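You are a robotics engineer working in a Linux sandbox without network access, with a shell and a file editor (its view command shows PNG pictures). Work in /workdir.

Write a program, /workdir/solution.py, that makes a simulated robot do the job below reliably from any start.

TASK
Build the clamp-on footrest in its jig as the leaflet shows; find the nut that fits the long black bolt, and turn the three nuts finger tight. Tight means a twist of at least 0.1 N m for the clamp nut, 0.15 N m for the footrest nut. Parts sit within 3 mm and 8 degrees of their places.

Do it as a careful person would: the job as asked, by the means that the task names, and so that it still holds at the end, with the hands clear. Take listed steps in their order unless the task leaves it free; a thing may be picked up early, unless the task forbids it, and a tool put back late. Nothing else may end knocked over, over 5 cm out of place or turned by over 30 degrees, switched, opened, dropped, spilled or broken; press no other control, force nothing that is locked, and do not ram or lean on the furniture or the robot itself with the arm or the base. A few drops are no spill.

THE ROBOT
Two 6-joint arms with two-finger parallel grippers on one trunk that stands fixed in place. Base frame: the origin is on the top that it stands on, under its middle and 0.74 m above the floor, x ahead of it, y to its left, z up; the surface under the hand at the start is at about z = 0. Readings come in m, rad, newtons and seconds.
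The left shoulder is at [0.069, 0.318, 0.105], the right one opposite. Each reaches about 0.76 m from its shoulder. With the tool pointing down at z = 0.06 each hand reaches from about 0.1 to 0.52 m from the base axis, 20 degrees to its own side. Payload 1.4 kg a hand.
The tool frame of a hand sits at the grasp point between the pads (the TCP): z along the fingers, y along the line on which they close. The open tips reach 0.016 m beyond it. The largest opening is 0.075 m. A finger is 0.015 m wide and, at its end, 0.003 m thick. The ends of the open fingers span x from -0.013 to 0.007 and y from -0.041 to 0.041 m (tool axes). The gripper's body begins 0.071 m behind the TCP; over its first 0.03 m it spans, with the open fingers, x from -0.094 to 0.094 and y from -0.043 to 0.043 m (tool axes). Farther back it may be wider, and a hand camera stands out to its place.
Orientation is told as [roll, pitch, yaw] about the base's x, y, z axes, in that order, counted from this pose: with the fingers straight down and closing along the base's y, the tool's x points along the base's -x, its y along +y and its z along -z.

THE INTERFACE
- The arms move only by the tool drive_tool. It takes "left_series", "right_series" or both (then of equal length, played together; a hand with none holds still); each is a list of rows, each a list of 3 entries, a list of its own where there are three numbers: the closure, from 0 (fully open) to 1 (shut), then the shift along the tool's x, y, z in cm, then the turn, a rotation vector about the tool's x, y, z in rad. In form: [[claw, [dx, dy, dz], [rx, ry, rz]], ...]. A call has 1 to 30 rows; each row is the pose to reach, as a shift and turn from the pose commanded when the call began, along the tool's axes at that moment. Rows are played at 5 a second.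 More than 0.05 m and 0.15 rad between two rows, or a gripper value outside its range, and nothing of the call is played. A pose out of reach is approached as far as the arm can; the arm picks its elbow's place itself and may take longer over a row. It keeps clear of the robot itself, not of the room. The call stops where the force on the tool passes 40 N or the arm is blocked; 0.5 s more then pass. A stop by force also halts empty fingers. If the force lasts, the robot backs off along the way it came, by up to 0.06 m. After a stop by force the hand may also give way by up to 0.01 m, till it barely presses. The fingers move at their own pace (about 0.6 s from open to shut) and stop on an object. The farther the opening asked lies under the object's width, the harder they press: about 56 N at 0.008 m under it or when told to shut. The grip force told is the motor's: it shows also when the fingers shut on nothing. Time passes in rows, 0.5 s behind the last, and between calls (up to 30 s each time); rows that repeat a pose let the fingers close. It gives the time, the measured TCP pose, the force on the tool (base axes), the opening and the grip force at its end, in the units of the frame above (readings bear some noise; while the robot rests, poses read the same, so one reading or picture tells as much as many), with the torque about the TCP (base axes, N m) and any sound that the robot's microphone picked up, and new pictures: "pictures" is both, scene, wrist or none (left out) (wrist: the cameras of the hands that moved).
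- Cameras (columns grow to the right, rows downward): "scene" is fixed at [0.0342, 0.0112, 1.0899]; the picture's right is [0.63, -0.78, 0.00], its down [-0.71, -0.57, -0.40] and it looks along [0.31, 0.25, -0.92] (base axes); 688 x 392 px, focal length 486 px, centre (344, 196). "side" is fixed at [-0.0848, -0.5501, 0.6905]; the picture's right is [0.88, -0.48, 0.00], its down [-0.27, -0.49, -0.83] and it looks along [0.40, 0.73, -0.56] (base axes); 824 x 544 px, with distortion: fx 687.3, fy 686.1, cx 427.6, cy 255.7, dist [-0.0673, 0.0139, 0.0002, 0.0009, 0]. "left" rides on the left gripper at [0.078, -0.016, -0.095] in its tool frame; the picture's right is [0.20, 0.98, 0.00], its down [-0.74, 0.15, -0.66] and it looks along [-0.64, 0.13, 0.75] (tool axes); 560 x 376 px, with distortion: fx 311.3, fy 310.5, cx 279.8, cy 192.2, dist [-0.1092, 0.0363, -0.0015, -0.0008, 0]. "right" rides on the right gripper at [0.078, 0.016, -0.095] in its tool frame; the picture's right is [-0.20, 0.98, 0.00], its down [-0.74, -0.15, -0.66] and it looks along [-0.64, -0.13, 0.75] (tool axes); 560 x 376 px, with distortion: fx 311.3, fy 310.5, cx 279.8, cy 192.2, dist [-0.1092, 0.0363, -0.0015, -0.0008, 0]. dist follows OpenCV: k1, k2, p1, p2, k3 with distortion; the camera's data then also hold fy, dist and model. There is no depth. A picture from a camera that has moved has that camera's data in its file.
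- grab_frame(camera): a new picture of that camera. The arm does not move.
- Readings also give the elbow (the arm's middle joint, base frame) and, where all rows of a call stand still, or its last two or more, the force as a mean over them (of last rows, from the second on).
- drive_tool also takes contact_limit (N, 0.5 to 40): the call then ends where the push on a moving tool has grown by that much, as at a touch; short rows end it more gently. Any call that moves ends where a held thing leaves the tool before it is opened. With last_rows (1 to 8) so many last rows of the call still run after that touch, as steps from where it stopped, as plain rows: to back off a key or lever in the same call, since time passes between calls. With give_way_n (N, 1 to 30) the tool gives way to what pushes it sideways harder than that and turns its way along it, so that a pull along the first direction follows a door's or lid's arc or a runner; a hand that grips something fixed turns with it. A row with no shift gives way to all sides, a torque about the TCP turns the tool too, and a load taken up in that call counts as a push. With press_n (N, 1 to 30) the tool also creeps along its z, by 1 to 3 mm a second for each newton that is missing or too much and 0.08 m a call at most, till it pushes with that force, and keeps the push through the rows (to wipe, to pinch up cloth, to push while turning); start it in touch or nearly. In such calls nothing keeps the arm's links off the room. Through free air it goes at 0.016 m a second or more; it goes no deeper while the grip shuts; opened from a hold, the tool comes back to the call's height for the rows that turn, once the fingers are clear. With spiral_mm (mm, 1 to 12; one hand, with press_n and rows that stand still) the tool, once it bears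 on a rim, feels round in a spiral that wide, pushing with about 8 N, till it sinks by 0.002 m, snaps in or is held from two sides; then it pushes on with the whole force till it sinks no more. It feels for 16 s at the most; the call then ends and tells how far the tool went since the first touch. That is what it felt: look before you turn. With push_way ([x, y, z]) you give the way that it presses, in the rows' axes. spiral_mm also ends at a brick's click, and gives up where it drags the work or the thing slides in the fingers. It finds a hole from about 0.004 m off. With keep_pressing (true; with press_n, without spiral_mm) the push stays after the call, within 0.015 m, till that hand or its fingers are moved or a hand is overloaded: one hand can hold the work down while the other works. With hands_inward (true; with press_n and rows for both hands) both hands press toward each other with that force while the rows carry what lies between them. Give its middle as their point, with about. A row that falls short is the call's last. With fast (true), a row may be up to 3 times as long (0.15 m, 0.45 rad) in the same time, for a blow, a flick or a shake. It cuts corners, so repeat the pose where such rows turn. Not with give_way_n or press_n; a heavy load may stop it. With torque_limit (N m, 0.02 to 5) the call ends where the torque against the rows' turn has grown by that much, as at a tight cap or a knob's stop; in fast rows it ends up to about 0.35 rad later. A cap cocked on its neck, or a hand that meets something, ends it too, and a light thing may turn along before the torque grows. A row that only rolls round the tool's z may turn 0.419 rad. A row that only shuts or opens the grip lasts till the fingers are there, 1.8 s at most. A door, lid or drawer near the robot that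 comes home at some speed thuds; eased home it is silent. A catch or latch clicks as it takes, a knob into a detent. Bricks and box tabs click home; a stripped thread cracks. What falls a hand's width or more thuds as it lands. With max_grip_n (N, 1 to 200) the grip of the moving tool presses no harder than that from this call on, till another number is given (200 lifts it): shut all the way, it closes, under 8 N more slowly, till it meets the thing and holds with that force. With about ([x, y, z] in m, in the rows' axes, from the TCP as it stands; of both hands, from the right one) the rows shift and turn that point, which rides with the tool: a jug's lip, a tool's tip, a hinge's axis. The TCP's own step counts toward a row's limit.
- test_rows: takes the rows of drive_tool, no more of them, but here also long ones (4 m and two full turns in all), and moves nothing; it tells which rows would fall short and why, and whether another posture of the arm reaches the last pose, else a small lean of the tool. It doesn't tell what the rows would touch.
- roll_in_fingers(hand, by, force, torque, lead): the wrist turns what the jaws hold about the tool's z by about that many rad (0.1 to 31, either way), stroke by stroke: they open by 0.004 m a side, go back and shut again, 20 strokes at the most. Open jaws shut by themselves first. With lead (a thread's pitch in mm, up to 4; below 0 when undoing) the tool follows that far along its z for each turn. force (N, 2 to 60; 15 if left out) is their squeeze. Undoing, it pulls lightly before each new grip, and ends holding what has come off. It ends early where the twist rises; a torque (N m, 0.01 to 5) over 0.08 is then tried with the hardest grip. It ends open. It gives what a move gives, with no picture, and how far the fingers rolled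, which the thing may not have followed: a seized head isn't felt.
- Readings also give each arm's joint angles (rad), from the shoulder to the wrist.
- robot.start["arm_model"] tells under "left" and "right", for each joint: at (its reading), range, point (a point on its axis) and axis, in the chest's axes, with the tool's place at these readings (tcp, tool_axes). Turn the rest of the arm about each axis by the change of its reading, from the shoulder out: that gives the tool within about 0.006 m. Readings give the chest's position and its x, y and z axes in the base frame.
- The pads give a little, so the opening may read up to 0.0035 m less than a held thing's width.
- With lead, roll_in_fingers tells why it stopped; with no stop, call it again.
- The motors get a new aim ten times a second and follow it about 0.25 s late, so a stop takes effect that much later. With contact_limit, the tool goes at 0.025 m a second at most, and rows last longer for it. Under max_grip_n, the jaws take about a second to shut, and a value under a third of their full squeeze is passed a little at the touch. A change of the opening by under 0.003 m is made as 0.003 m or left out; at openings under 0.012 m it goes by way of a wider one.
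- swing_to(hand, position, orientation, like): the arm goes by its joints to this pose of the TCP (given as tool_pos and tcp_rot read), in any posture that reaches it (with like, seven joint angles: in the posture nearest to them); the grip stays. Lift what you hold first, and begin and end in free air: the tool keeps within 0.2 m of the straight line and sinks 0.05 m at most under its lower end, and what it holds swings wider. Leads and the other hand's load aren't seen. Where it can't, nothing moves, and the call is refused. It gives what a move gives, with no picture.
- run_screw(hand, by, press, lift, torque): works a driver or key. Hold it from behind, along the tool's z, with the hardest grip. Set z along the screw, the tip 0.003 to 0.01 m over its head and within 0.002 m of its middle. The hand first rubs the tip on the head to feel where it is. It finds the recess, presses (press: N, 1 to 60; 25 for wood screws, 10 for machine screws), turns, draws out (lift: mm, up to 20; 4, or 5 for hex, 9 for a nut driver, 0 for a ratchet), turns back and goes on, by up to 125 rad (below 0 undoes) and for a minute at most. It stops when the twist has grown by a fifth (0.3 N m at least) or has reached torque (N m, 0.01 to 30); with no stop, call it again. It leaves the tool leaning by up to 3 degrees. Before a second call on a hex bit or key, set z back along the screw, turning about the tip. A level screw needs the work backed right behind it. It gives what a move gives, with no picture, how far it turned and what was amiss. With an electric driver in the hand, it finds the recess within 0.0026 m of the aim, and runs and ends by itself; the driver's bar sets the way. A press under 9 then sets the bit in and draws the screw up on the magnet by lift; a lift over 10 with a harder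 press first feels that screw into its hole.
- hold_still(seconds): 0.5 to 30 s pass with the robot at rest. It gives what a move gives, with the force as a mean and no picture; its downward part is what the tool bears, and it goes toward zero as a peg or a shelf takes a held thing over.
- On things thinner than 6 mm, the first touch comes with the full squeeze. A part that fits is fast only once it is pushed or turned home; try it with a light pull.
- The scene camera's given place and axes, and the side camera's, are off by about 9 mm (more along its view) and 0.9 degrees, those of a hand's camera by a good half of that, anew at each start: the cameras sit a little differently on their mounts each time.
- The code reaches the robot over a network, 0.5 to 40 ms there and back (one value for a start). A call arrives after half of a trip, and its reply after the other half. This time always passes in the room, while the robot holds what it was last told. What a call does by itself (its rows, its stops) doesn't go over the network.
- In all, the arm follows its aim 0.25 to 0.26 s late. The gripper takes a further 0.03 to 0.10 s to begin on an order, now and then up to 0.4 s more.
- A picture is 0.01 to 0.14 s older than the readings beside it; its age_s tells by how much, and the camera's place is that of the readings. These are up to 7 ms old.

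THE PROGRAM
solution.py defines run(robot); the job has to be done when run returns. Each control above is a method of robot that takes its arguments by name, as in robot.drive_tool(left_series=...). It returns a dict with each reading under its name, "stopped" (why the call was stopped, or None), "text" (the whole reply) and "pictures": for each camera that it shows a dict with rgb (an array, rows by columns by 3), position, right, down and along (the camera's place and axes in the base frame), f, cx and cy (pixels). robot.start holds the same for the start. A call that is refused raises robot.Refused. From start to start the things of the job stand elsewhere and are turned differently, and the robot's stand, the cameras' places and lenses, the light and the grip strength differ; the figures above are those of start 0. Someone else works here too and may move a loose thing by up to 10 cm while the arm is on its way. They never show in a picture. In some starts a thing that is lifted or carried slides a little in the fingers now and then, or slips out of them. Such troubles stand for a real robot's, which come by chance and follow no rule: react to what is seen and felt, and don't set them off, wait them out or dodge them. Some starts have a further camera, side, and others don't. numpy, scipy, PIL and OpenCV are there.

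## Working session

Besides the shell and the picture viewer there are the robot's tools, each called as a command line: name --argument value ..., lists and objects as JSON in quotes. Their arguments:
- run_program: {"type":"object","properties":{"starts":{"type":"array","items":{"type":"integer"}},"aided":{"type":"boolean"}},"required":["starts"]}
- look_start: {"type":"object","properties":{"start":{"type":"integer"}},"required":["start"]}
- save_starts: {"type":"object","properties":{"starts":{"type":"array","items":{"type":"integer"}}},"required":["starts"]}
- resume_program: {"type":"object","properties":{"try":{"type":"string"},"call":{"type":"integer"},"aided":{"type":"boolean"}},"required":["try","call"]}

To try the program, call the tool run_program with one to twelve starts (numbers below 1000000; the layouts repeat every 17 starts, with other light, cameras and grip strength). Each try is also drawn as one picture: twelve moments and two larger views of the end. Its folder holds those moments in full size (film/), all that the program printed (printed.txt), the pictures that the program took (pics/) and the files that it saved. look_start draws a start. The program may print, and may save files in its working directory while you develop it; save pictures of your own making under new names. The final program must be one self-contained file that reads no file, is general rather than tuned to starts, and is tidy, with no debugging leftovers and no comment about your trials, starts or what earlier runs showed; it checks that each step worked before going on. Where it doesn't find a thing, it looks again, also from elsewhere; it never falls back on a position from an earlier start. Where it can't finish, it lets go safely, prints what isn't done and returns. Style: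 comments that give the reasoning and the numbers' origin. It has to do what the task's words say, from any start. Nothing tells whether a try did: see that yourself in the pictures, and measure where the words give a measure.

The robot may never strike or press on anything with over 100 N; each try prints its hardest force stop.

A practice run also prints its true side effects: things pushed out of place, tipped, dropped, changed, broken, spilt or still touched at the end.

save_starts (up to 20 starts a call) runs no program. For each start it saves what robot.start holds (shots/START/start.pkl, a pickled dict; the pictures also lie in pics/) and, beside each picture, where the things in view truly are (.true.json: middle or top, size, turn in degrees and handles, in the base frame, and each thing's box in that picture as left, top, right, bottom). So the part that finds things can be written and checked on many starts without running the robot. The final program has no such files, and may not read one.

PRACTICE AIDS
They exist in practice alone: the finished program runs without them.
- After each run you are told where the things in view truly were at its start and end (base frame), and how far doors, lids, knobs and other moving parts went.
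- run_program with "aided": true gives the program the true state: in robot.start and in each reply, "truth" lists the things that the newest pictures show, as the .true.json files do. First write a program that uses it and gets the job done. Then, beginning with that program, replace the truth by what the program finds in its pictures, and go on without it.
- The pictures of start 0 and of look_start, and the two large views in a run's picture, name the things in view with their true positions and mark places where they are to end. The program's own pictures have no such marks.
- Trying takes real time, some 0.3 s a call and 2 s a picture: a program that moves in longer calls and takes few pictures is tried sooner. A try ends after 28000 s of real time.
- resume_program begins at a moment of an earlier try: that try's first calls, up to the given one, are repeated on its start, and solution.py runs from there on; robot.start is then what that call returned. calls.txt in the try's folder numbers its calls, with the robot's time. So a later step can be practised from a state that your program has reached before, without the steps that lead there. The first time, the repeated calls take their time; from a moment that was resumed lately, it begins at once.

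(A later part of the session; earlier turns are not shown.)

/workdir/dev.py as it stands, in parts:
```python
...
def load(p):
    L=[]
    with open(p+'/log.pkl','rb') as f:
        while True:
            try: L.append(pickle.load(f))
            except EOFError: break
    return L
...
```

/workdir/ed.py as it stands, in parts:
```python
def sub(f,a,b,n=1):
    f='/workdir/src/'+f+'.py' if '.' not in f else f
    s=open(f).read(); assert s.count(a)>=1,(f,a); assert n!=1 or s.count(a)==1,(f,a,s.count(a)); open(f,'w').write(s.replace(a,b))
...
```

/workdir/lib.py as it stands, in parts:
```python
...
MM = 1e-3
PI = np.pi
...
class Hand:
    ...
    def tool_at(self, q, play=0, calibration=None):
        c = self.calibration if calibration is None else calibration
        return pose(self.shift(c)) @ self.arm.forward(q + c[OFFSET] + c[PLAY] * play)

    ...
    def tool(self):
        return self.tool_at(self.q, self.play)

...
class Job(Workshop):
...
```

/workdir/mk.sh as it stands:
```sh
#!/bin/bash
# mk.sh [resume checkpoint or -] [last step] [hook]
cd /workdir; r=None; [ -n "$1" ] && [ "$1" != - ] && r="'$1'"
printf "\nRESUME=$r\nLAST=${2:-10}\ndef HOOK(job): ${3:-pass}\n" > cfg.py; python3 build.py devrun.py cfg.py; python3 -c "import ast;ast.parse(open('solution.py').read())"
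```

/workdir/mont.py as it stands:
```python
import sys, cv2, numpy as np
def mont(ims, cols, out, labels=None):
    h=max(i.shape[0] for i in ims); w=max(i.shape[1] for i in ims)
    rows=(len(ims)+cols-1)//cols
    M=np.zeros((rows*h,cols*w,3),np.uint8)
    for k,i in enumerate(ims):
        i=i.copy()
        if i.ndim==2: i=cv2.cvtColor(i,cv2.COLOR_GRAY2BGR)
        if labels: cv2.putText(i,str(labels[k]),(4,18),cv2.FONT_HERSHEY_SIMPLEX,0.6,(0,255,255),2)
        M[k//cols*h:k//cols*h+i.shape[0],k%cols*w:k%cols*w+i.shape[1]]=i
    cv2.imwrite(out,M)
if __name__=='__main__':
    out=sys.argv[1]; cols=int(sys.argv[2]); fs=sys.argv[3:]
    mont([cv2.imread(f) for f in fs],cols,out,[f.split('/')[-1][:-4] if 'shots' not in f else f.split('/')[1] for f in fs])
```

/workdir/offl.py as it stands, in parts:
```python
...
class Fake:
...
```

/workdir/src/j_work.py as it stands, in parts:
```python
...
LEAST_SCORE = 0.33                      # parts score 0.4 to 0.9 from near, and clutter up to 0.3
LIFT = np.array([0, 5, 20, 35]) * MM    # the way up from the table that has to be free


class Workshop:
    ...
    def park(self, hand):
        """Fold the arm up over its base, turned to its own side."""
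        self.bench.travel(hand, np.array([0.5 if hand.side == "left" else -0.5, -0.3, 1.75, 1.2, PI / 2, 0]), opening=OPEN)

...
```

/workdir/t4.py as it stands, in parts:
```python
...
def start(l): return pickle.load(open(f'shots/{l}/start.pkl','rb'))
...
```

```bash
cd /workdir; cat src/k_job.py; cat t4.py; cat tr.py
```

```text
# ---------------------------------------------------------------------------------- the job

class Step:
    """A part's seat in the jig (y and z in mm, turn in degrees), what it goes onto, and the heights
    (mm, of its origin in the jig) at which it meets the top of that and has to be lined up."""

    def __init__(self, kind, y, z, yaw, *stops):
        self.kind, self.stops = kind, stops
        self.seat = pose((0, y * MM, z * MM)) @ about("z", np.radians(yaw))
        self.thing = None       # the part, once it is in


TRIES = 3
LEG_TOP, BOLT_TOP = 72.3, 151.5
# Nuts: the thread's pitch, how far they slide onto its tip, and the twist to stop at, which is twice
# what is asked: the torque's reading errs by up to 0.1 N m, and the pads give way at about 0.5 N m.
THREADS = {"clamp nut": (1.25 * MM, 3.1 * MM, 0.25), "footrest nut": (1.75 * MM, 4.4 * MM, 0.35)}
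# Where to try a hole, from where the pictures show it: twice there, then on two rings round it.
POKES = np.vstack([np.zeros((2, 3)), ring(1.5, 0, n=6), ring(3, 0, n=10)[np.arange(10) * 3 % 10]]) * MM


def leaflet_steps():
    return [Step("bolt", POST_Y, 46.5, 0, (54, None)),
            Step("U-bolt", U_Y, 11.3, 90, (31, None)),
            Step("tube", U_Y, 33.9, 0, (LEG_TOP + 8, "U-bolt")),
            Step("saddle", U_Y, 42, 90, (LEG_TOP, "U-bolt")),
            Step("bracket", 1, 56, -90, (BOLT_TOP, "bolt"), (LEG_TOP, "U-bolt")),
            Step("clamp nut", U_Y - LEG, 62, 0, (LEG_TOP, "U-bolt")),
            Step("clamp nut", U_Y + LEG, 62, 0, (LEG_TOP, "U-bolt")),
            Step("rubber", POST_Y, 61.5, 0, (BOLT_TOP, "bolt")),
            Step("washer", POST_Y, 133.5, 0, (BOLT_TOP, "bolt")),
            Step("footrest nut", POST_Y, 136.5, 0, (BOLT_TOP, "bolt"))]


class Job(Workshop):

    def __init__(self, robot):
        super().__init__(robot)
        self.steps = leaflet_steps()

    def part(self, kind):
        return next((thing for thing in self.seated if thing.kind == kind), None)

    def ways(self, step):
        """The ways into its seat, one for each turn that a part may have there."""
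        seats = self.jig.T @ step.seat @ twins(step.kind)
        entry = step.stops[0][0] * MM - step.seat[2, 3]
        if step.kind not in THREADS:
            return raised(seats, np.r_[0, np.linspace(5 * MM, entry + 0.012, 5)])
        # A nut may have any turn, and there has to be room to start it by a sixth of a turn.
        seats = self.jig.T @ step.seat @ about("z", np.arange(0, 2 * PI, PI / 12)) @ up(entry - THREADS[step.kind][1])
        return seats[:, None] @ np.concatenate([up([0, 0.005, 0.016]), about("z", [-PI / 6, -PI / 3])])

    def sight(self, onto=None):
        """Measure the held part, the tool and what the part goes onto against the jig, with both hands' cameras."""
        hand, held, helper = self.hand, self.hand.held, self.helper
        self.still_held(hand)
        targets = [onto] if onto else []
        anchors = [thing for thing in [self.jig, *self.seated] if thing is not onto]
        views = [hand.look_close(), helper.look()]
        believed = np.array([view.T for view in views])

        def place(cameras):
            views[0].T, views[1].T = cameras
            tool = cameras[0] @ inv(hand.mount())
            views[1].screens = hand.screens(inv(cameras[1]) @ tool)
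            return tool, Thing(held.kind, tool @ held.T, held.shape)

        tool, part = place(inv([hand.error, helper.error]) @ believed)
        if not held.score:      # the first time, the cameras may be some millimetres off
            tool, part = place(measure(views, [], [], anchors + targets, (10, 8, 6, 4, 3, 2))[1])
        T, score = between_pads(part, views, tool, anchors + targets, False)
        search = not held.score or score < held.score - 0.04
        part.T, held.score = between_pads(part, views, tool, anchors + targets, True) if search else (T, score)
        doubts = [[0.8 * MM, 0.3 * MM, 0.8 * MM, 0.01, 0.015, 0.015]] + [[0.3 * MM] * 2 + [0] + [0.005] * 3] * len(targets)
        poses, cameras = measure(views, [part, *targets], doubts, anchors, (5, 4, 3, 2, 2), part,
                                 [tool @ up(0.008)] + [thing.T for thing in targets])
        before = held.T
        held.T = hand.mount() @ inv(cameras[0]) @ poses[0]
        if onto:
            onto.T = poses[1]
        hand.error, helper.error = believed @ inv(cameras)
        note(" sight %.2f" % held.score, "S" * search, mm((held.T - before)[:3, 3]), mm(turn_of(held.T @ inv(before))), "arm", mm((hand.error @ poses[0] - poses[0])[:3, 3]), mm((helper.error @ poses[0] - poses[0])[:3, 3]))
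        self.robot.note("sight2", before=before, believed=believed, width=hand.width, score=held.score, onto=bool(onto), cameras=cameras, part=(part.kind, poses[0]), things=[(t.kind, t.T) for t in anchors + targets], mount=hand.mount())

    def tool_for(self, T):
        """Where to send the tool, for the held part to get to T."""
        return self.hand.error @ T @ inv(self.hand.held.T)

    def install(self, step):
        """Take a part from the table to its seat; a nut only onto the tip of its thread."""
        hand, bench, kind = self.hand, self.bench, step.kind
        way = self.fetch(kind, self.ways(step))
        hand.error = self.helper.error = np.eye(4)
        seat = way[0]
        hover = step.stops[0][0] * MM + 0.012 - seat[2, 3]
        # It may slide down on the way, so it arrives as much higher as the arm allows.
        path = hand.solve(self.tool_for(up(np.r_[hover - 0.012, 0, hover + np.arange(0, 0.03, 0.005)]) @ seat))
        path = path[np.cumprod(hand.arm.room(path) > 0.02).astype(bool)]
        if len(path) < 3:
            raise Trouble(f"the {kind} has slid too far in the fingers")
        bench.travel(hand, path[-1])
        bench.travel(self.helper, bench.posture_to_watch(self.helper, hand, path[[0, 1, -1]]))
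        for height, onto in step.stops:
            self.enter(seat, height * MM, self.part(onto), THREADS[kind][1] if kind in THREADS else 6 * MM)
        if kind in THREADS:
            T = self.start_nut(step)
        else:
            T = self.push_home(seat)
        step.thing = Thing(kind, T)
        self.let_go(hand, hand.width + 2 * GAP, hover + 0.03)
        bench.things.append(step.thing)
        self.seated.append(step.thing)
        self.park(self.helper)
        self.check(step)

    def push_home(self, seat):
        """Lower the held part to its seat, and return its pose. Where it sticks, it may slide in the fingers instead."""
        hand = self.hand
        for _ in range(3):
            self.lower(self.tool_for(seat), 1.5 * MM, (0, 1, 2, 3))
            self.sight()
            T = inv(hand.error) @ hand.tool @ hand.held.T
            note(" down", mm((inv(seat) @ T)[:3, 3]), mm(turn_of(inv(seat) @ T)), hand.reply["left_force"])
            if T[2, 3] < seat[2, 3] + 2.5 * MM:
                return T
        raise Trouble(f"the {hand.held.kind} does not go down")

    def lined_up(self, seat, height, onto):
        """The pose in which a part, with its origin at this height, is in line with the top of what it goes onto."""
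        T = up(height - seat[2, 3]) @ seat
        if onto is None:
            return T
        meant = self.jig.T @ next(step.seat for step in self.steps if step.thing is onto)
        top = onto.T @ up(onto.shape.corners[:, 2].max())
        turn = 0 if onto.kind == "bolt" or self.part("bracket") else wrap(yaw_of(onto.T) - yaw_of(meant), PI)
        return pose(top[:3, 3] * (1, 1, 0)) @ about("z", turn) @ pose(-meant[:3, 3] * (1, 1, 0)) @ T

    def enter(self, seat, height, onto, depth):
        """Line the held part up just over this height, and lower it by the depth past there.

        Where it meets a rim, it is lifted and tried a little aside: dragged, it would take the loose bolt along.
        """
        hand, slack = self.hand, min(3 * MM, depth - 1.3 * MM)
        hole = inv(seat) @ (*(onto.T if onto else seat)[:2, 3], seat[2, 3], 1)

        def tool_for(gap):
            return self.tool_for(pose(aside) @ self.lined_up(seat, height + gap, onto))

        def miss(gap):
            return ((tool_for(gap) - hand.tool) @ hand.held.T @ hole)[:3]

        self.sight(onto)
        for aside in POKES:
            # The joints stick and slip, so that a millimetre is about as near as they get.
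            for gap, within in np.array([(9, 2.5), (3, 0.7), (3, 0.9), (3, 1.1), (3, 1.4)]) * MM:
                if norm(miss(gap) * (1, 1, 0.3 * (gap < 5 * MM))) > within:
                    hand.settle(tool_for(gap), 0.6 * within, (hand.held.T @ hole)[:3], 3)
                    self.sight(onto)
                    note("  miss", mm(miss(gap)))
            through = self.lower(tool_for(-depth), slack, (0, 1))
            self.sight(onto)
            note("  in", through, mm(aside), mm(miss(-depth)))
            if through and -miss(-depth)[2] < slack + 1 * MM:
                return
            hand.rise(miss(6 * MM)[2] + 2 * MM)
        raise Trouble(f"the {hand.held.kind} does not go in")

    def lower(self, T, within, radii):
        """Lower the tool to T and press lightly; where the part catches, work it round in circles of these radii (mm).

        The arm gives by about 1.5 mm a newton, so the way is gone in pieces, to press with 10 N at most.
        """
        hand, start = self.hand, self.hand.tool
        off = inv(start) @ T
        pieces = int(norm(off[:3, 3]) / 0.014) + 1
        for k in range(1, pieces + 1):
            goal = moved(start, np.r_[off[:3, 3], turn_of(off)] * k / pieces)
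            slack = within if k == pieces else 4 * MM
            hand.glide(up(-1.5 * MM * (k == pieces)) @ goal, 2 * MM, free=False)
            for radius in radii:
                if hand.tool[2, 3] < goal[2, 3] + slack:
                    break
                note("  caught", mm((hand.tool - goal)[:3, 3]), radius, hand.reply["left_force"])
                press = max(hand.tool[2, 3] - 5 * MM, goal[2, 3] - 3 * MM) - goal[2, 3]
                a = np.linspace(0, 4 * PI, 21)[:-1]
                r = radius * MM * np.sin(a / 4) ** 0.5
                circles = pose(np.c_[r * np.cos(a), r * np.sin(a), np.full(len(a), press)])
                hand.follow(hand.solve(circles @ goal)[::1 if radius else 8], free=False)
                hand.glide(up(-1.5 * MM * (k == pieces)) @ goal, 2 * MM, free=False)
            if hand.tool[2, 3] > goal[2, 3] + slack:
                return False
        return True

    def expected(self, step):
        """Where a part in the jig should be: in its seat, turned as it was put in; a nut on its thread."""
        seats, T = self.jig.T @ step.seat @ twins(step.kind), step.thing.T
        if step.kind in THREADS:
            return pose((*seats[0, :2, 3], T[2, 3])) @ about("z", yaw_of(T))
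        return seats[norm(turn_of(inv(seats) @ T), axis=1).argmin()]

    def check(self, step):
        """Look at the jig from a few sides, and measure what is in it, starting from where it should be."""
        thing = step.thing
        views = self.close_views(self.hand, thing.centre, 3)
        for other in self.steps:
            if other.thing:
                other.thing.T = self.expected(other)
        seat, earlier = thing.T, [other for other in self.seated if other is not thing]
        doubt = [1 * MM] * 3 + [0.015, 0.015, 0.03]
        _, cameras = measure(views, earlier, [doubt] * len(earlier), [self.jig], (6, 4, 3, 2))
        for view, T in zip(views, cameras):
            view.T = T
        heights = np.arange(-6 * MM, step.stops[0][0] * MM - step.seat[2, 3] + 2 * MM, 1 * MM)
        turns = about("z", np.arange(-2, 3) * PI / 15) if LOOKS[step.kind][1] == PI / 3 else [np.eye(4)]
        thing.T, _ = scan(thing, views, square(3 * MM, 1 * MM, heights), turns, [self.jig, *earlier])
        poses, cameras = measure(views, self.seated, [doubt] * len(self.seated), [self.jig], (3, 3, 2, 2))
        for item, T in zip([*self.seated, *views], [*poses, *cameras]):
            item.T = T
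        score = scan(thing, views, square(0.5 * MM, 0.5 * MM), others=[self.jig, *earlier])[1]
        self.robot.note("check", cameras=cameras, things=[(t.kind, t.T) for t in [self.jig, *self.seated]], kind=thing.kind)
        note(" seated %.2f" % score, mm((inv(seat) @ thing.T)[:3, 3]), *["%s %.2f %s%d" % (s.kind[:3], scan(s.thing, views, square(1 * MM, 0.5 * MM), others=[self.jig, *self.seated])[1], mm((inv(self.jig.T @ s.seat) @ s.thing.T)[:3, 3]), np.degrees(tilt_of(s.thing.T))) for s in self.steps if s.thing])
        high = (thing.T - seat)[2, 3] > 2.5 * MM and step.kind not in THREADS
        if score < 0.3 or high or tilt_of(thing.T) > 0.07:
            note("TROUBLE not seated", step.kind, round(score, 2), high, tilt_of(thing.T).round(2))

    def start_nut(self, step):
        """Give the held nut its first turn, pressing it lightly onto the thread. Returns its pose."""
        hand = self.hand
        nut = hand.tool @ hand.held.T
        axis = pose(nut[:3, 3]) @ about("z", yaw_of(nut))
        path = hand.solve(up(-2 * MM) @ axis @ about("z", -np.arange(1, 19) * PI / 27) @ inv(hand.held.T))
        free = (hand.arm.room(path) > 0.02) & (self.bench.clearance(hand, path, hand.width + 2 * GAP) > 0)
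        path = path[np.cumprod(free).astype(bool)]
        if len(path):
            hand.follow(path, free=False)
        note(" nut on", mm(inv(self.jig.T) @ inv(hand.error) @ nut[:, 3]), len(path))
        place = (inv(hand.error) @ nut)[:3, 3] - (0, 0, THREADS[step.kind][0] * len(path) / 54)
        return pose(place) @ about("z", yaw_of(inv(hand.error) @ hand.tool @ hand.held.T))

    def strokes(self, step):
        """The grip with which a nut can be turned farthest at a time, its width, and the turns from and to."""
        hand, nut = self.hand, step.thing
        yaws, lowest = np.arange(0, 2 * PI, PI / 36), (self.jig.T @ step.seat)[2, 3]
        poses = up([min(lowest - nut.T[2, 3], 0), 0, 0.014])[:, None] @ pose(nut.T[:3, 3]) @ about("z", yaws)
        best = -np.inf,
        for grip, width, cost in zip(*grips(step.kind)):
            q = hand.solve(poses @ grip)
            free = (hand.arm.room(q) > 0.06).all(0)
            for level in q:
                free[free] = self.bench.clearance(hand, level[free], width + 2 * GAP, skip=[nut]) > 1 * MM
            runs, count = ndimage.label(np.tile(free, 2))
            for run in range(1, count + 1):
                first, last = np.flatnonzero(runs == run)[[0, -1]] * PI / 36
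                merit = min(last - first, PI + 0.1) - 4 * cost
                if merit > best[0] and last - first > PI / 3 + 0.15:
                    trim = max(last - first - PI - 0.1, 0) / 2
                    best = merit, grip, width, last - trim, first + trim
        if len(best) == 1:
            raise Trouble(f"there is no room to turn the {step.kind}")
        note(" strokes pitch %.1f" % -np.arctan2(-best[1][2, 0], -best[1][2, 2]), np.round(best[3:], 2))
        return best[1:]

    def turn_nut(self, step, most):
        """Turn a nut down by up to so many radians. Returns how far it went, and whether it is tight."""
        hand, nut = self.hand, step.thing
        pitch, _, twist = THREADS[step.kind]
        grip, width, high, low = self.strokes(step)
        opening, turned, tight, error = width + 2 * GAP, 0, False, None

        def tool_for(yaw, rise=0):
            return pose(nut.T[:3, 3] + np.outer(rise, (0, 0, 1))) @ about("z", yaw) @ grip

        while turned < most - 0.05 and not tight:
            start = high - (high - yaw_of(nut.T)) % (PI / 3)        # the fingers meet two flats
            hand.grip(opening)
            if error is None:
                self.bench.travel(hand, hand.solve(tool_for(start, 0.014)[0]))
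                view = hand.look_close()
                _, (camera,) = measure([view], [], [], [self.jig, *self.seated])
                error = view.T @ inv(camera)
                hand.glide(error @ tool_for(start)[0], 3 * MM)
            else:
                now = start - (start - end) % (2 * PI)
                hand.follow(hand.solve(error @ tool_for(np.linspace(now, start, int((start - now) / 0.12) + 2)[1:])))
            hand.settle(error @ tool_for(start)[0], 1.2 * MM, tries=2)
            self.shut(hand, step.kind, width)
            if hand.width < width - 4 * MM:
                raise Trouble(f"the {step.kind} is not on its thread")
            w0 = hand.width
            yaws = np.linspace(start, max(low, start - most + turned), 30)
            yaws = np.linspace(start, yaws[-1], int((start - yaws[-1]) / 0.1) + 2)[1:]
            try:
                hand.follow(hand.solve(error @ tool_for(yaws, (yaws - start) * pitch / (2 * PI) - 0.5 * MM)),
                            free=False, torque_limit=twist)
            except Stopped as stop:
                note(stop)
                tight = True
            end = start - wrap(start - yaw_of(inv(error) @ hand.tool @ inv(grip)) - 2) - 2
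            turned += start - end
            nut.T = pose(nut.T[:3, 3] - (0, 0, (start - end) * pitch / (2 * PI))) @ about("z", end)
            note("  T %.2f z%.1f w%.1f/%.1f m%.2f" % (start - end, nut.T[2, 3] * 1000, w0 * 1000, hand.width * 1000, hand.reply["left_moment"][2]), end="")
        self.let_go(hand, opening, 0.03)
        note("")
        return turned, tight

    def tighten(self, last):
        """Run the nuts of a kind down to their seats, and then tighten them by turns, so that the clamp stays level."""
        steps = [step for step in self.steps if step.kind == last.kind]
        for step in steps:
            pitch = THREADS[step.kind][0]
            self.turn_nut(step, 2 * PI * (step.thing.T[2, 3] - (self.jig.T @ step.seat)[2, 3]) / pitch - PI)
            self.check(step)
        done = 0
        for step in steps * 12:
            turned, tight = self.turn_nut(step, 2 * PI)
            done = done + 1 if tight and turned < 0.5 else int(tight)
            if done >= 2:
                return self.check(step)
        raise Trouble(f"the {step.kind} does not get tight")

    def recover(self, seat):
        """Get the hands empty and into free air."""
        if not self.helper.held and self.bench.lowest(self.helper, self.helper.q[None])[0] > 0.08:
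            self.park(self.helper)
        for hand in self.hands:
            if hand.held:
                hand.grip(0, SQUEEZE.get(hand.held.kind, 200))
                if hand.width < hand.held_width - 3 * MM:
                    self.missing.append(Thing(hand.held.kind, hand.tool @ hand.held.T))
                    note("TROUBLE dropped at", mm(hand.tool[:3, 3]))
                    hand.held = None
            if hand.held:
                hand.rise(0.11 if norm((hand.tool - self.jig.T)[:2, 3]) < 0.1 else 0.02)
                self.put_aside(hand, seat)
            elif self.bench.clearance(hand, hand.q, floor=0.06)[0] < 0.008:
                self.let_go(hand, hand.width + 2 * GAP)
        self.park(self.helper)

    def attempt(self, action, step):
        """Do something for a step, and try again after trouble."""
        for tries in range(TRIES):
            try:
                if tries:
                    self.recover(self.jig.T @ step.seat)
                return action(step)
            except Trouble as trouble:
                note("TROUBLE", trouble)
                last = trouble
        raise last

    def do(self, i):
        step = self.steps[i]
        self.attempt(self.install, step)
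        self.hand.floor = 0.09          # with the bolt in its place, the rubber is the tallest loose part
        if step.kind in THREADS and all(other.thing for other in self.steps if other.kind == step.kind):
            self.attempt(self.tighten, step)
from offl import *
import pickle
def start(l): return pickle.load(open(f'shots/{l}/start.pkl','rb'))
lib.Hand.allowed=lambda s,q: s.own_gap(q).min()>0.002
lib.views_from=lambda b,h,q: q
for l in eval(sys.argv[1]):
    R=Fake(start(l)); R.next=R.start; job=Job(R); hs=job.hands; B=job.bench; h=hs[0]; hs[1].calibrated=True; hs[1].sample=hs[1].look(); park=np.array([-0.5,-0.3,1.75,1.2,PI/2,0]); hs[1].q=park; h.q=park*(-1,1,1,1,1,1)
    T,J=truth(l); jig=pose(J); TT=true_things('start%d'%l,jig); job.jig=Thing('jig',jig,JIG); t0=time.time()
    o=['L',np.ptp(jig_views(B,h,jig,10),axis=0).round(1)]; B.lean=9
    B.leaflets=[Thing('leaflet',pose((max(J[0]+.12,max(t.T[0,3] for t in TT)+.025),y,0))) for y in(-.21,.21,.63)]
    B.things=[job.jig,Thing('rest',jig@pose((-.12,-.002,0))@about('z',PI/2))]+TT
    o+=['R',np.ptp(jig_views(B,hs[1],jig,10),axis=0).round(1)]
    for step in job.steps:
        k=step.kind; t=[t for t in TT if t.kind==k][0]; TT.remove(t)
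        t.T[2,3]={'bracket':.0101,'tube':.014,'U-bolt':.003}.get(k,0)
        e=[raised(t.T@twins(k),LIFT),job.ways(step)]
        p=plan_grip(B,h,grips(k),e); nv=len(B.postures_to_see(h,t.centre,3)); t.rest=resting(k)
        if not p or nv<3: o.append('**%s v%d'%(k[:3],nv))
        B.things.remove(t); h.floor=.09; q0=h.q
        if p:
            seat=e[1][p[3][1],0]; h.held=Thing(k,inv(p[1])); h.width=p[2]; hover=step.stops[0][0]*MM+.012-seat[2,3]
            path=h.solve(up(np.r_[hover-.012,0,hover])@seat@p[1]); h.q=path[-1]
            q=B.posture_to_watch(hs[1],h,path); B.route(hs[1],q); c=(h.tool_at(path[0])@h.held.T@np.r_[h.held.shape.centre,1])[:3]
            a=(hs[1].tool_at(q)@hs[1].mount())[:3,3]-c; b=(h.tool_at(path[0])@h.mount())[:3,3]-c
            o.append('%s %.0f/%.0f'%(k[:2],norm(a)*100,np.degrees(np.arccos(a@b/norm(a)/norm(b))))); h.held=None; h.q=q0
        t.T=jig@step.seat; B.things.append(t)
    print(l,'%.0fs'%(time.time()-t0),*o)
from offl import *
N={'clamp u-bolt':'U-bolt','long black footrest bolt':'bolt','crash bar tube':'tube','clamp saddle':'saddle','footrest bracket':'bracket','footrest rubber':'rubber','footrest washer':'washer','clamp nut':'clamp nut','footrest nut':'footrest nut'}
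def events(run):
    """(tag, note, picture reply, true centre in the program's frame)"""
    L=dev.load(run); out=[]; jig=None
    for n,k,r in L:
        if n=='note:sight' and k['things']: jig=[T for a,T in k['things'] if a=='jig'][0]; break
    if jig is None: return [],None
    J=truth(int(run.split('start')[1]))[1]+(0,0.0,0); G=jig@inv(pose(J))
    for n,k,r in L:
        if n=='grab_frame': last=r
        if n in('note:sight','note:pre','note:post','note:over'):
            kind,T=k['part']; c=Thing(kind,T).centre
            tr=[(apply(G,np.array([t['centre']]))[0],t) for t in last.get('truth',[]) if N.get(t['name'])==kind]
            t=min(tr,key=lambda p:norm(p[0]-c)) if tr else (np.full(3,np.nan),None)
            out.append((n[5:],k,last,t[0],t[1]))
    return out,G
if __name__=='__main__':
  for run in sorted(glob.glob('runs/'+sys.argv[1]+'*')):
    E,G=events(run); line=''
    for tag,k,r,c,t in E:
        kind,T=k['part']; e=(Thing(kind,T).centre-c)*1000
        if tag=='over': print(line) if line else 0; line=run[-2:]+' %-5s'%kind[:5]
        if tag=='sight' and k['things']:
            e=(Thing(kind,k['camera']@inv(k['view'])@T).centre-c)*1000
            line+=' %s%.0f,%.0f,%.0f'%('*'*k['slid'],*(np.round(e)+0.))
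        elif tag=='sight': line+=' %s|'%('*'*k['slid'])
    print(line[:230])
```

```bash
cd /workdir; cat offl.py; cat t15.py; cat > t16.py <<'E'
from offl import *
import pickle
for l in (0,1,2,3):
    s=pickle.load(open(f'shots/{l}/start.pkl','rb')); R=Fake(s); R.next=s; job=Job(R)
    for h in job.hands:
        print(l,h.side,h.q.round(2),h.tool[:3,3].round(3),h.arm.axes[0],h.arm.base, h.tool_at(np.array([0.5,-0.3,1.75,1.2,PI/2,0]))[:3,3].round(3))
E
python3 t16.py
```

```text
# offline replay helpers
from lib import *
import lib,dev,json,pickle,glob,time,sys
from mont import mont
np.set_printoptions(precision=2,suppress=True,linewidth=200)
def truth(layout):
    seen={}
    for c in ['scene','side','left','right']:
        for t in json.load(open(f'/workdir/shots/{layout%17}/pics/000_{c}.true.json'))['things']: seen[(t['name'],tuple(t['centre']))]=t
    N={'clamp u-bolt':'U-bolt','long black footrest bolt':'bolt','crash bar tube':'tube','clamp saddle':'saddle','footrest bracket':'bracket','footrest rubber':'rubber','footrest washer':'washer','clamp nut':'clamp nut','footrest nut':'footrest nut'}
    out=[(N[t['name']],np.array(t['centre']),t['yaw'],t['tilt']) for t in seen.values() if t['name'] in N]
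    u=[o[1] for o in out if o[0]=='U-bolt'][0]
    out+=[('oversize nut',np.array([u[0]+.08,u[1]-.28,.008]),-50,0),('undersize nut',np.array([u[0]+.08,u[1]-.34,.007]),-70,0)]
    return out,np.array([u[0]+.115,u[1]-.152,0])
class Fake:
    def __init__(s,start): s.start=start
    def grab_frame(s,camera): return s.next
def replay(run):
    """views of the survey runs, calibrated"""
    L=dev.load(run); R=Fake(L[0][2]); hs=[Hand(R,s) for s in('left','right')]; B=Bench(hs); h=hs[0]; V=[]; jig=None
    for n,k,r in L[1:]:
        if 'left_joint angles' in r:
            for g in hs: g.read(r)
        if n=='grab_frame':
            R.next=r
            if k['camera']=='left': V.append(h.look())
            elif k['camera']=='scene': scene=View(r['pictures']['scene'])
        if n=='note:jigviews':
            jig,found=calibrate(h,V,k['G'],False)
            for v in V: v.T=h.tool_at(v.q,v.play)@h.mount()
    return B,h,V,jig,scene
def bgr(rgb,gam=0.7): return np.clip(255*(rgb[...,::-1]/255.)**gam,0,255).astype(np.uint8)
def overlay(view,things,sc=1,crop=None,col=(0,0,255),gam=0.7):
    im=cv2.resize(bgr(view.rgb,gam),None,fx=sc,fy=sc,interpolation=cv2.INTER_CUBIC); U=[]
    for t in things:
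        _,uv,_=view.edges(t.shape,inv(view.T)@t.T); U.append(uv)
        for p in (uv+.5)*sc-.5: cv2.circle(im,(int(round(p[0]*8)),int(round(p[1]*8))),6,col,-1,cv2.LINE_AA,3)
    if crop: x0,y0,x1,y1=[int(v*sc) for v in crop]; im=im[max(y0,0):y1,max(x0,0):x1]
    return im
def zoom(view,things,centre,r,size=240,**k):
    m=view.project(np.array([centre]))[0]; rp=r*view.focal[0]/norm(view.T[:3,3]-centre)
    im=overlay(view,things,size/2/rp,(m[0]-rp,m[1]-rp,m[0]+rp,m[1]+rp),**k)
    out=np.zeros((size,size,3),np.uint8); im=im[:size,:size]; out[:im.shape[0],:im.shape[1]]=im; return out
def fast(run):
    """like replay, with the stored calibration"""
    L=dev.load(run); R=Fake(L[0][2]); hs=[Hand(R,s) for s in('left','right')]; B=Bench(hs); h=hs[0]; V=[]
    h.calibration,jig=pickle.load(open(run+'/cal.pkl','rb')); h.calibrated=True
    for n,k,r in L[1:]:
        if 'left_joint angles' in r:
            for g in hs: g.read(r)
        if n=='grab_frame' and k['camera']=='left': R.next=r; V.append(h.look())
    return B,h,V,jig
def true_things(run,jig):
    T,J=truth(int(run.split('start')[1])); G=jig@inv(pose(J)); out=[]
    for k,c,yaw,tilt in T:
        sh=SHAPES[k]; P=G@pose(c)@about('z',np.radians(yaw+(90 if k=='tube' else 0)))@pose(-sh.centre); t=Thing(k,P); t.tilt=tilt; out.append(t)
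    return out
RUNS=sorted(glob.glob('/workdir/runs/00[67]_start*'))
def sights(run):
    L=dev.load(run); out=[]
    for i,(n,k,r) in enumerate(L):
        if n=='grab_frame': last=r
        if n=='note:sight': out.append((k,last))
    return out
def draw_sight(k,r,rad=0.045,size=300,off=(0,0,0),raw=False):
    v=View(next(iter(r['pictures'].values()))); v.T=k['camera']
    part=Thing(k['part'][0],k['camera']@inv(k['view'])@k['part'][1]); oth=[Thing(a,T,JIG if a=='jig' else None) for a,T in k['things']]
    c=part.T[:3,3]+off; m=v.project(c[None])[0]; rp=rad*v.focal[0]/norm(v.T[:3,3]-c); sc=size/2/rp
    im=cv2.resize(bgr(v.rgb),None,fx=sc,fy=sc,interpolation=cv2.INTER_CUBIC); al=[part]+oth
    for t in [] if raw else al:
        _,uv,_=v.edges(t.shape,inv(v.T)@t.T,[(o.shape,inv(v.T)@o.T) for o in al if o is not t])
        for p in (uv+.5)*sc-.5: cv2.circle(im,(int(round(p[0]*8)),int(round(p[1]*8))),6,(0,0,255) if t is part else (0,255,0),-1,cv2.LINE_AA,3)
    im=cv2.copyMakeBorder(im,size,size,size,size,cv2.BORDER_CONSTANT); x,y=((m-rp)*sc).astype(int)+size
    return im[max(y,0):y+size,max(x,0):x+size]

def save(ims,n=4,name='v/a.png'):
    ims=[cv2.resize(i,ims[0].shape[1::-1]) if i.size else 0*ims[0] for i in ims]; ims+=[0*ims[0]]*(-len(ims)%n)
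    cv2.imwrite(name,np.vstack([np.hstack(ims[i:i+n]) for i in range(0,len(ims),n)]))
def scatter(sets,size=380,equal=False):
    A=np.vstack([s for s,c in sets]); lo,hi=A.min(0),A.max(0)
    if equal: hi=lo+(hi-lo).max()
    im=np.full((size,size,3),255,np.uint8)
    for S,c in sets:
        for p in (S-lo)/(hi-lo)*(size-20)+10: cv2.circle(im,(int(p[0]),size-int(p[1])),1,c,-1)
    cv2.putText(im,'x %.3g..%.3g y %.3g..%.3g'%(lo[0],hi[0],lo[1],hi[1]),(5,12),0,0.4,(0,0,0)); return im
exec(open('t4.py').read().split("for l in eval")[0])
for l in (1,14):
    R=Fake(start(l)); job=Job(R); hs=job.hands; B=job.bench; h=hs[1]; hs[0].q=np.array([0.5,-0.3,1.75,1.2,PI/2,0])
    T,J=truth(l); TT=true_things('start%d'%l,pose(J))
    LF=[Thing('leaflet',pose((max(J[0]+.12,max(t.T[0,3] for t in TT)+.025),y,0))) for y in(-.21,.21,.63)]
    for d in (.3,.35,.4):
        q,c=B.viewpoints(h,J+(0,0,.02),[d],lowest=.3); g,rad,arm,th=h.balls(q,.075)
        i=np.argsort(q[:,1])[[0,len(q)//2]]
        print(l,d,len(q),'grip',((g[...,2]-rad).min(1)>.13).sum(),'arm',(arm[:,3:,2].min(1)-th>.125).sum(),'apart',(B.apart(h,q)>.035).sum(),q[i],h.tool_at(q[i])[:,:3,3])
0 left [-1.09  0.39  1.41  1.34  1.58 -1.07] [0.19 0.63 0.11] [ 0.  0. -1.] [0.06 0.3 ] [0.28 0.18 0.21]
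0 right [0.01 0.45 1.28 1.43 1.56 0.01] [ 0.4  -0.29  0.12] [0. 0. 1.] [ 0.06 -0.3 ] [ 0.28 -0.18  0.21]
1 left [-1.09  0.39  1.43  1.33  1.58 -1.07] [0.19 0.63 0.11] [ 0.  0. -1.] [0.06 0.3 ] [0.28 0.18 0.21]
1 right [0.01 0.45 1.28 1.43 1.56 0.01] [ 0.4  -0.29  0.12] [0. 0. 1.] [ 0.06 -0.3 ] [ 0.28 -0.18  0.21]
2 left [0.01 0.44 1.32 1.4  1.56 0.01] [0.4  0.29 0.12] [ 0.  0. -1.] [0.06 0.3 ] [0.28 0.18 0.21]
2 right [0.01 0.45 1.28 1.43 1.56 0.01] [ 0.4  -0.29  0.12] [0. 0. 1.] [ 0.06 -0.3 ] [ 0.28 -0.18  0.21]
3 left [-1.09  0.39  1.42  1.33  1.58 -1.07] [0.19 0.63 0.11] [ 0.  0. -1.] [0.06 0.3 ] [0.28 0.18 0.21]
3 right [0.01 0.45 1.28 1.43 1.56 0.02] [ 0.4  -0.29  0.12] [0. 0. 1.] [ 0.06 -0.3 ] [ 0.28 -0.18  0.21]
```

View /workdir/start0/pics/000_side.png

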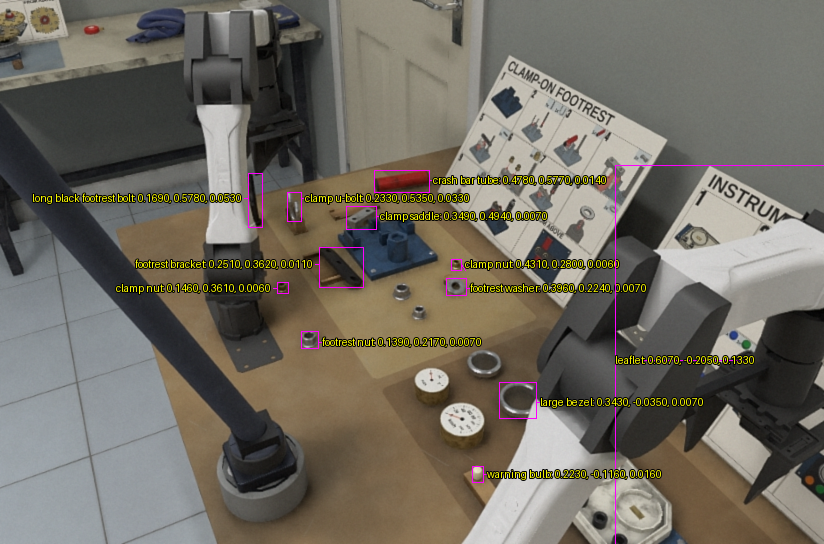

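```bash
cd /workdir; cat ed.py; python3 - <<'E'
from ed import *
sub('src/j_work.py','np.array([0.5 if hand.side == "left" else -0.5, -0.3, 1.75, 1.2, PI / 2, 0])','PARKED')
sub('src/j_work.py','LIFT = np.array([0, 5, 20, 35]) * MM    # the way up from the table that has to be free\n','LIFT = np.array([0, 5, 20, 35]) * MM    # the way up from the table that has to be free\nPARKED = np.array([-0.8, -0.3, 1.75, 1.2, PI / 2, 0])       # folded up, and turned to its own side\n')
sub('src/j_work.py','''        """Fold the arm up over its base, turned to its own side."""\n''','')
sub('t4.py','park=np.array([-0.5,-0.3,1.75,1.2,PI/2,0]); hs[1].q=park; h.q=park*(-1,1,1,1,1,1)','hs[1].q=h.q=PARKED')
E
cat build.py; ./mk.sh - 10 "Job.tighten=lambda s,st:None"; time python3 t4.py "[0,1,2,5]"
```

```text
def sub(f,a,b,n=1):
    f='/workdir/src/'+f+'.py' if '.' not in f else f
    s=open(f).read(); assert s.count(a)>=1,(f,a); assert n!=1 or s.count(a)==1,(f,a,s.count(a)); open(f,'w').write(s.replace(a,b))
def between(f,a,b,new):
    f='/workdir/src/'+f+'.py'
    s=open(f).read(); i=s.index(a); j=s.index(b,i) if b else len(s); open(f,'w').write(s[:i]+new+s[j:])
"""python3 build.py [extra files]: concatenates src/*.py (and dev files) into solution.py"""
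import sys,glob
src=''.join(open(f).read() for f in sorted(glob.glob('/workdir/src/*.py')))
open('/workdir/lib.py','w').write(src)
open('/workdir/solution.py','w').write(src+''.join(open(f).read() for f in sys.argv[1:]))
0 11s L [2.1 0.9 0.8 0.5 1.8 3.9] R [0.7 0.8 1.4 1.1 1.3 3.7] bo 38/39 U- 32/51 tu 32/92 sa 36/50 br 35/60 cl 31/72 cl 33/43 ru 28/67 wa 29/85 **foo v3
1 10s L [2.4 1.  0.7 0.5 1.9 3.9] R [0.6 0.8 1.5 1.3 1.3 3.6] bo 33/38 U- 36/50 tu 36/76 sa 41/46 br 35/47 cl 44/59 cl 46/58 ru 29/59 wa 29/85 fo 29/77
2 13s L [2.2 1.2 1.  0.6 1.9 3.9] R [0.9 1.1 1.5 1.1 1.4 3.9] bo 33/81 U- 32/51 tu 28/61 sa 31/75 br 29/80 cl 31/93 cl 33/73 ru 29/84 wa 29/106 fo 29/86
5 11s L [2.3 1.  0.8 0.4 1.8 3.8] R [0.8 1.5 2.2 1.3 1.3 3.8] bo 34/46 U- 32/51 tu 28/61 sa 32/93 br 30/99 cl 31/74 cl 33/73 ru 29/97 wa 29/85 **foo v3
real	0m46.265s
user	0m46.991s
sys	0m1.011s
```

```bash
cd /workdir; time python3 t4.py "[3,4,6,7,8,9,10,11,12,13,14,15,16]"
```

```text
3 12s L [2.3 1.  0.8 0.4 1.8 3.8] R [0.8 1.5 2.2 1.3 1.3 3.8] bo 34/46 U- 32/51 tu 28/60 sa 28/77 br 30/99 cl 31/63 cl 33/73 ru 29/97 wa 29/85 fo 29/86
4 12s L [2.2 1.2 1.  0.6 1.9 3.9] R [0.9 1.1 1.5 1.1 1.4 3.9] bo 29/57 U- 32/51 tu 28/61 sa 31/75 br 29/80 cl 31/93 cl 33/73 ru 29/97 wa 29/106 fo 29/98
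6 12s L [2.2 1.2 1.  0.6 1.9 3.9] R [0.9 1.1 1.5 1.1 1.4 3.9] bo 29/59 U- 32/51 tu 28/60 sa 32/50 br 29/80 cl 31/60 cl 33/73 ru 29/97 wa 29/106 fo 29/86
7 10s L [2.4 1.  0.7 0.5 1.9 3.9] R [0.6 0.7 1.4 1.3 1.4 3.6] bo 33/38 U- 36/50 tu 32/71 sa 41/46 br 35/47 cl 44/59 cl 50/79 ru 29/59 wa 29/85 fo 29/65
8 12s L [2.2 1.2 1.  0.6 1.9 3.9] R [0.9 1.1 1.5 1.1 1.4 3.9] bo 33/103 U- 32/51 tu 28/61 sa 31/75 br 29/80 cl 35/40 cl 33/73 ru 29/97 wa 29/106 fo 29/98
9 13s L [2.2 1.2 1.  0.6 1.9 3.9] R [0.9 1.1 1.5 1.1 1.4 3.9] bo 33/91 U- 32/51 tu 28/61 sa 31/97 br 29/80 cl 35/40 cl 33/88 ru 29/97 wa 29/106 fo 29/87
10 12s L [2.3 1.2 1.  0.6 1.9 3.9] R [1.  1.3 1.4 1.  1.4 3.9] bo 33/103 U- 32/51 tu 28/61 sa 32/105 br 30/112 cl 31/54 cl 33/73 ru 30/106 wa 29/106 fo 29/87
11 13s L [2.2 1.2 1.  0.6 1.9 3.9] R [0.9 1.1 1.5 1.1 1.4 3.9] bo 29/57 U- 32/51 tu 32/96 sa 31/75 br 29/80 cl 44/47 cl 33/88 ru 29/97 wa 29/106 fo 29/98
12 12s L [2.2 1.2 1.  0.6 1.9 3.9] R [0.9 1.1 1.5 1.1 1.4 3.9] bo 33/81 U- 32/51 tu 28/61 sa 32/52 br 29/80 cl 31/93 cl 33/90 ru 29/97 wa 29/106 fo 29/98
13 9s L [2.4 1.  0.7 0.5 1.9 3.9] R [0.6 0.7 1.4 1.2 1.4 3.6] bo 33/38 U- 36/50 tu 32/71 sa 41/45 br 35/47 cl 44/59 cl 46/58 ru 29/59 wa 29/85 **foo v3
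14 11s L [2.3 1.  0.8 0.4 1.8 3.8] R [0.8 1.5 2.2 1.3 1.3 3.8] bo 34/46 U- 32/51 **tub v3 **sad v3 br 30/99 cl 31/65 cl 33/73 ru 29/97 wa 29/85 fo 29/86
15 11s L [2.3 1.2 1.  0.6 1.9 3.9] R [1.  1.3 1.4 1.  1.4 3.9] **bol v3 U- 32/51 tu 28/61 sa 32/105 br 30/112 cl 31/93 cl 33/99 ru 30/106 wa 29/106 fo 29/87
16 12s L [2.3 1.2 1.  0.6 1.9 3.9] R [1.  1.3 1.4 0.9 1.4 3.9] bo 33/93 U- 32/51 tu 28/61 sa 32/105 br 30/112 cl 31/54 cl 33/73 ru 30/106 wa 29/106 fo 29/80
real	2m32.182s
user	2m34.792s
sys	0m1.755s
```

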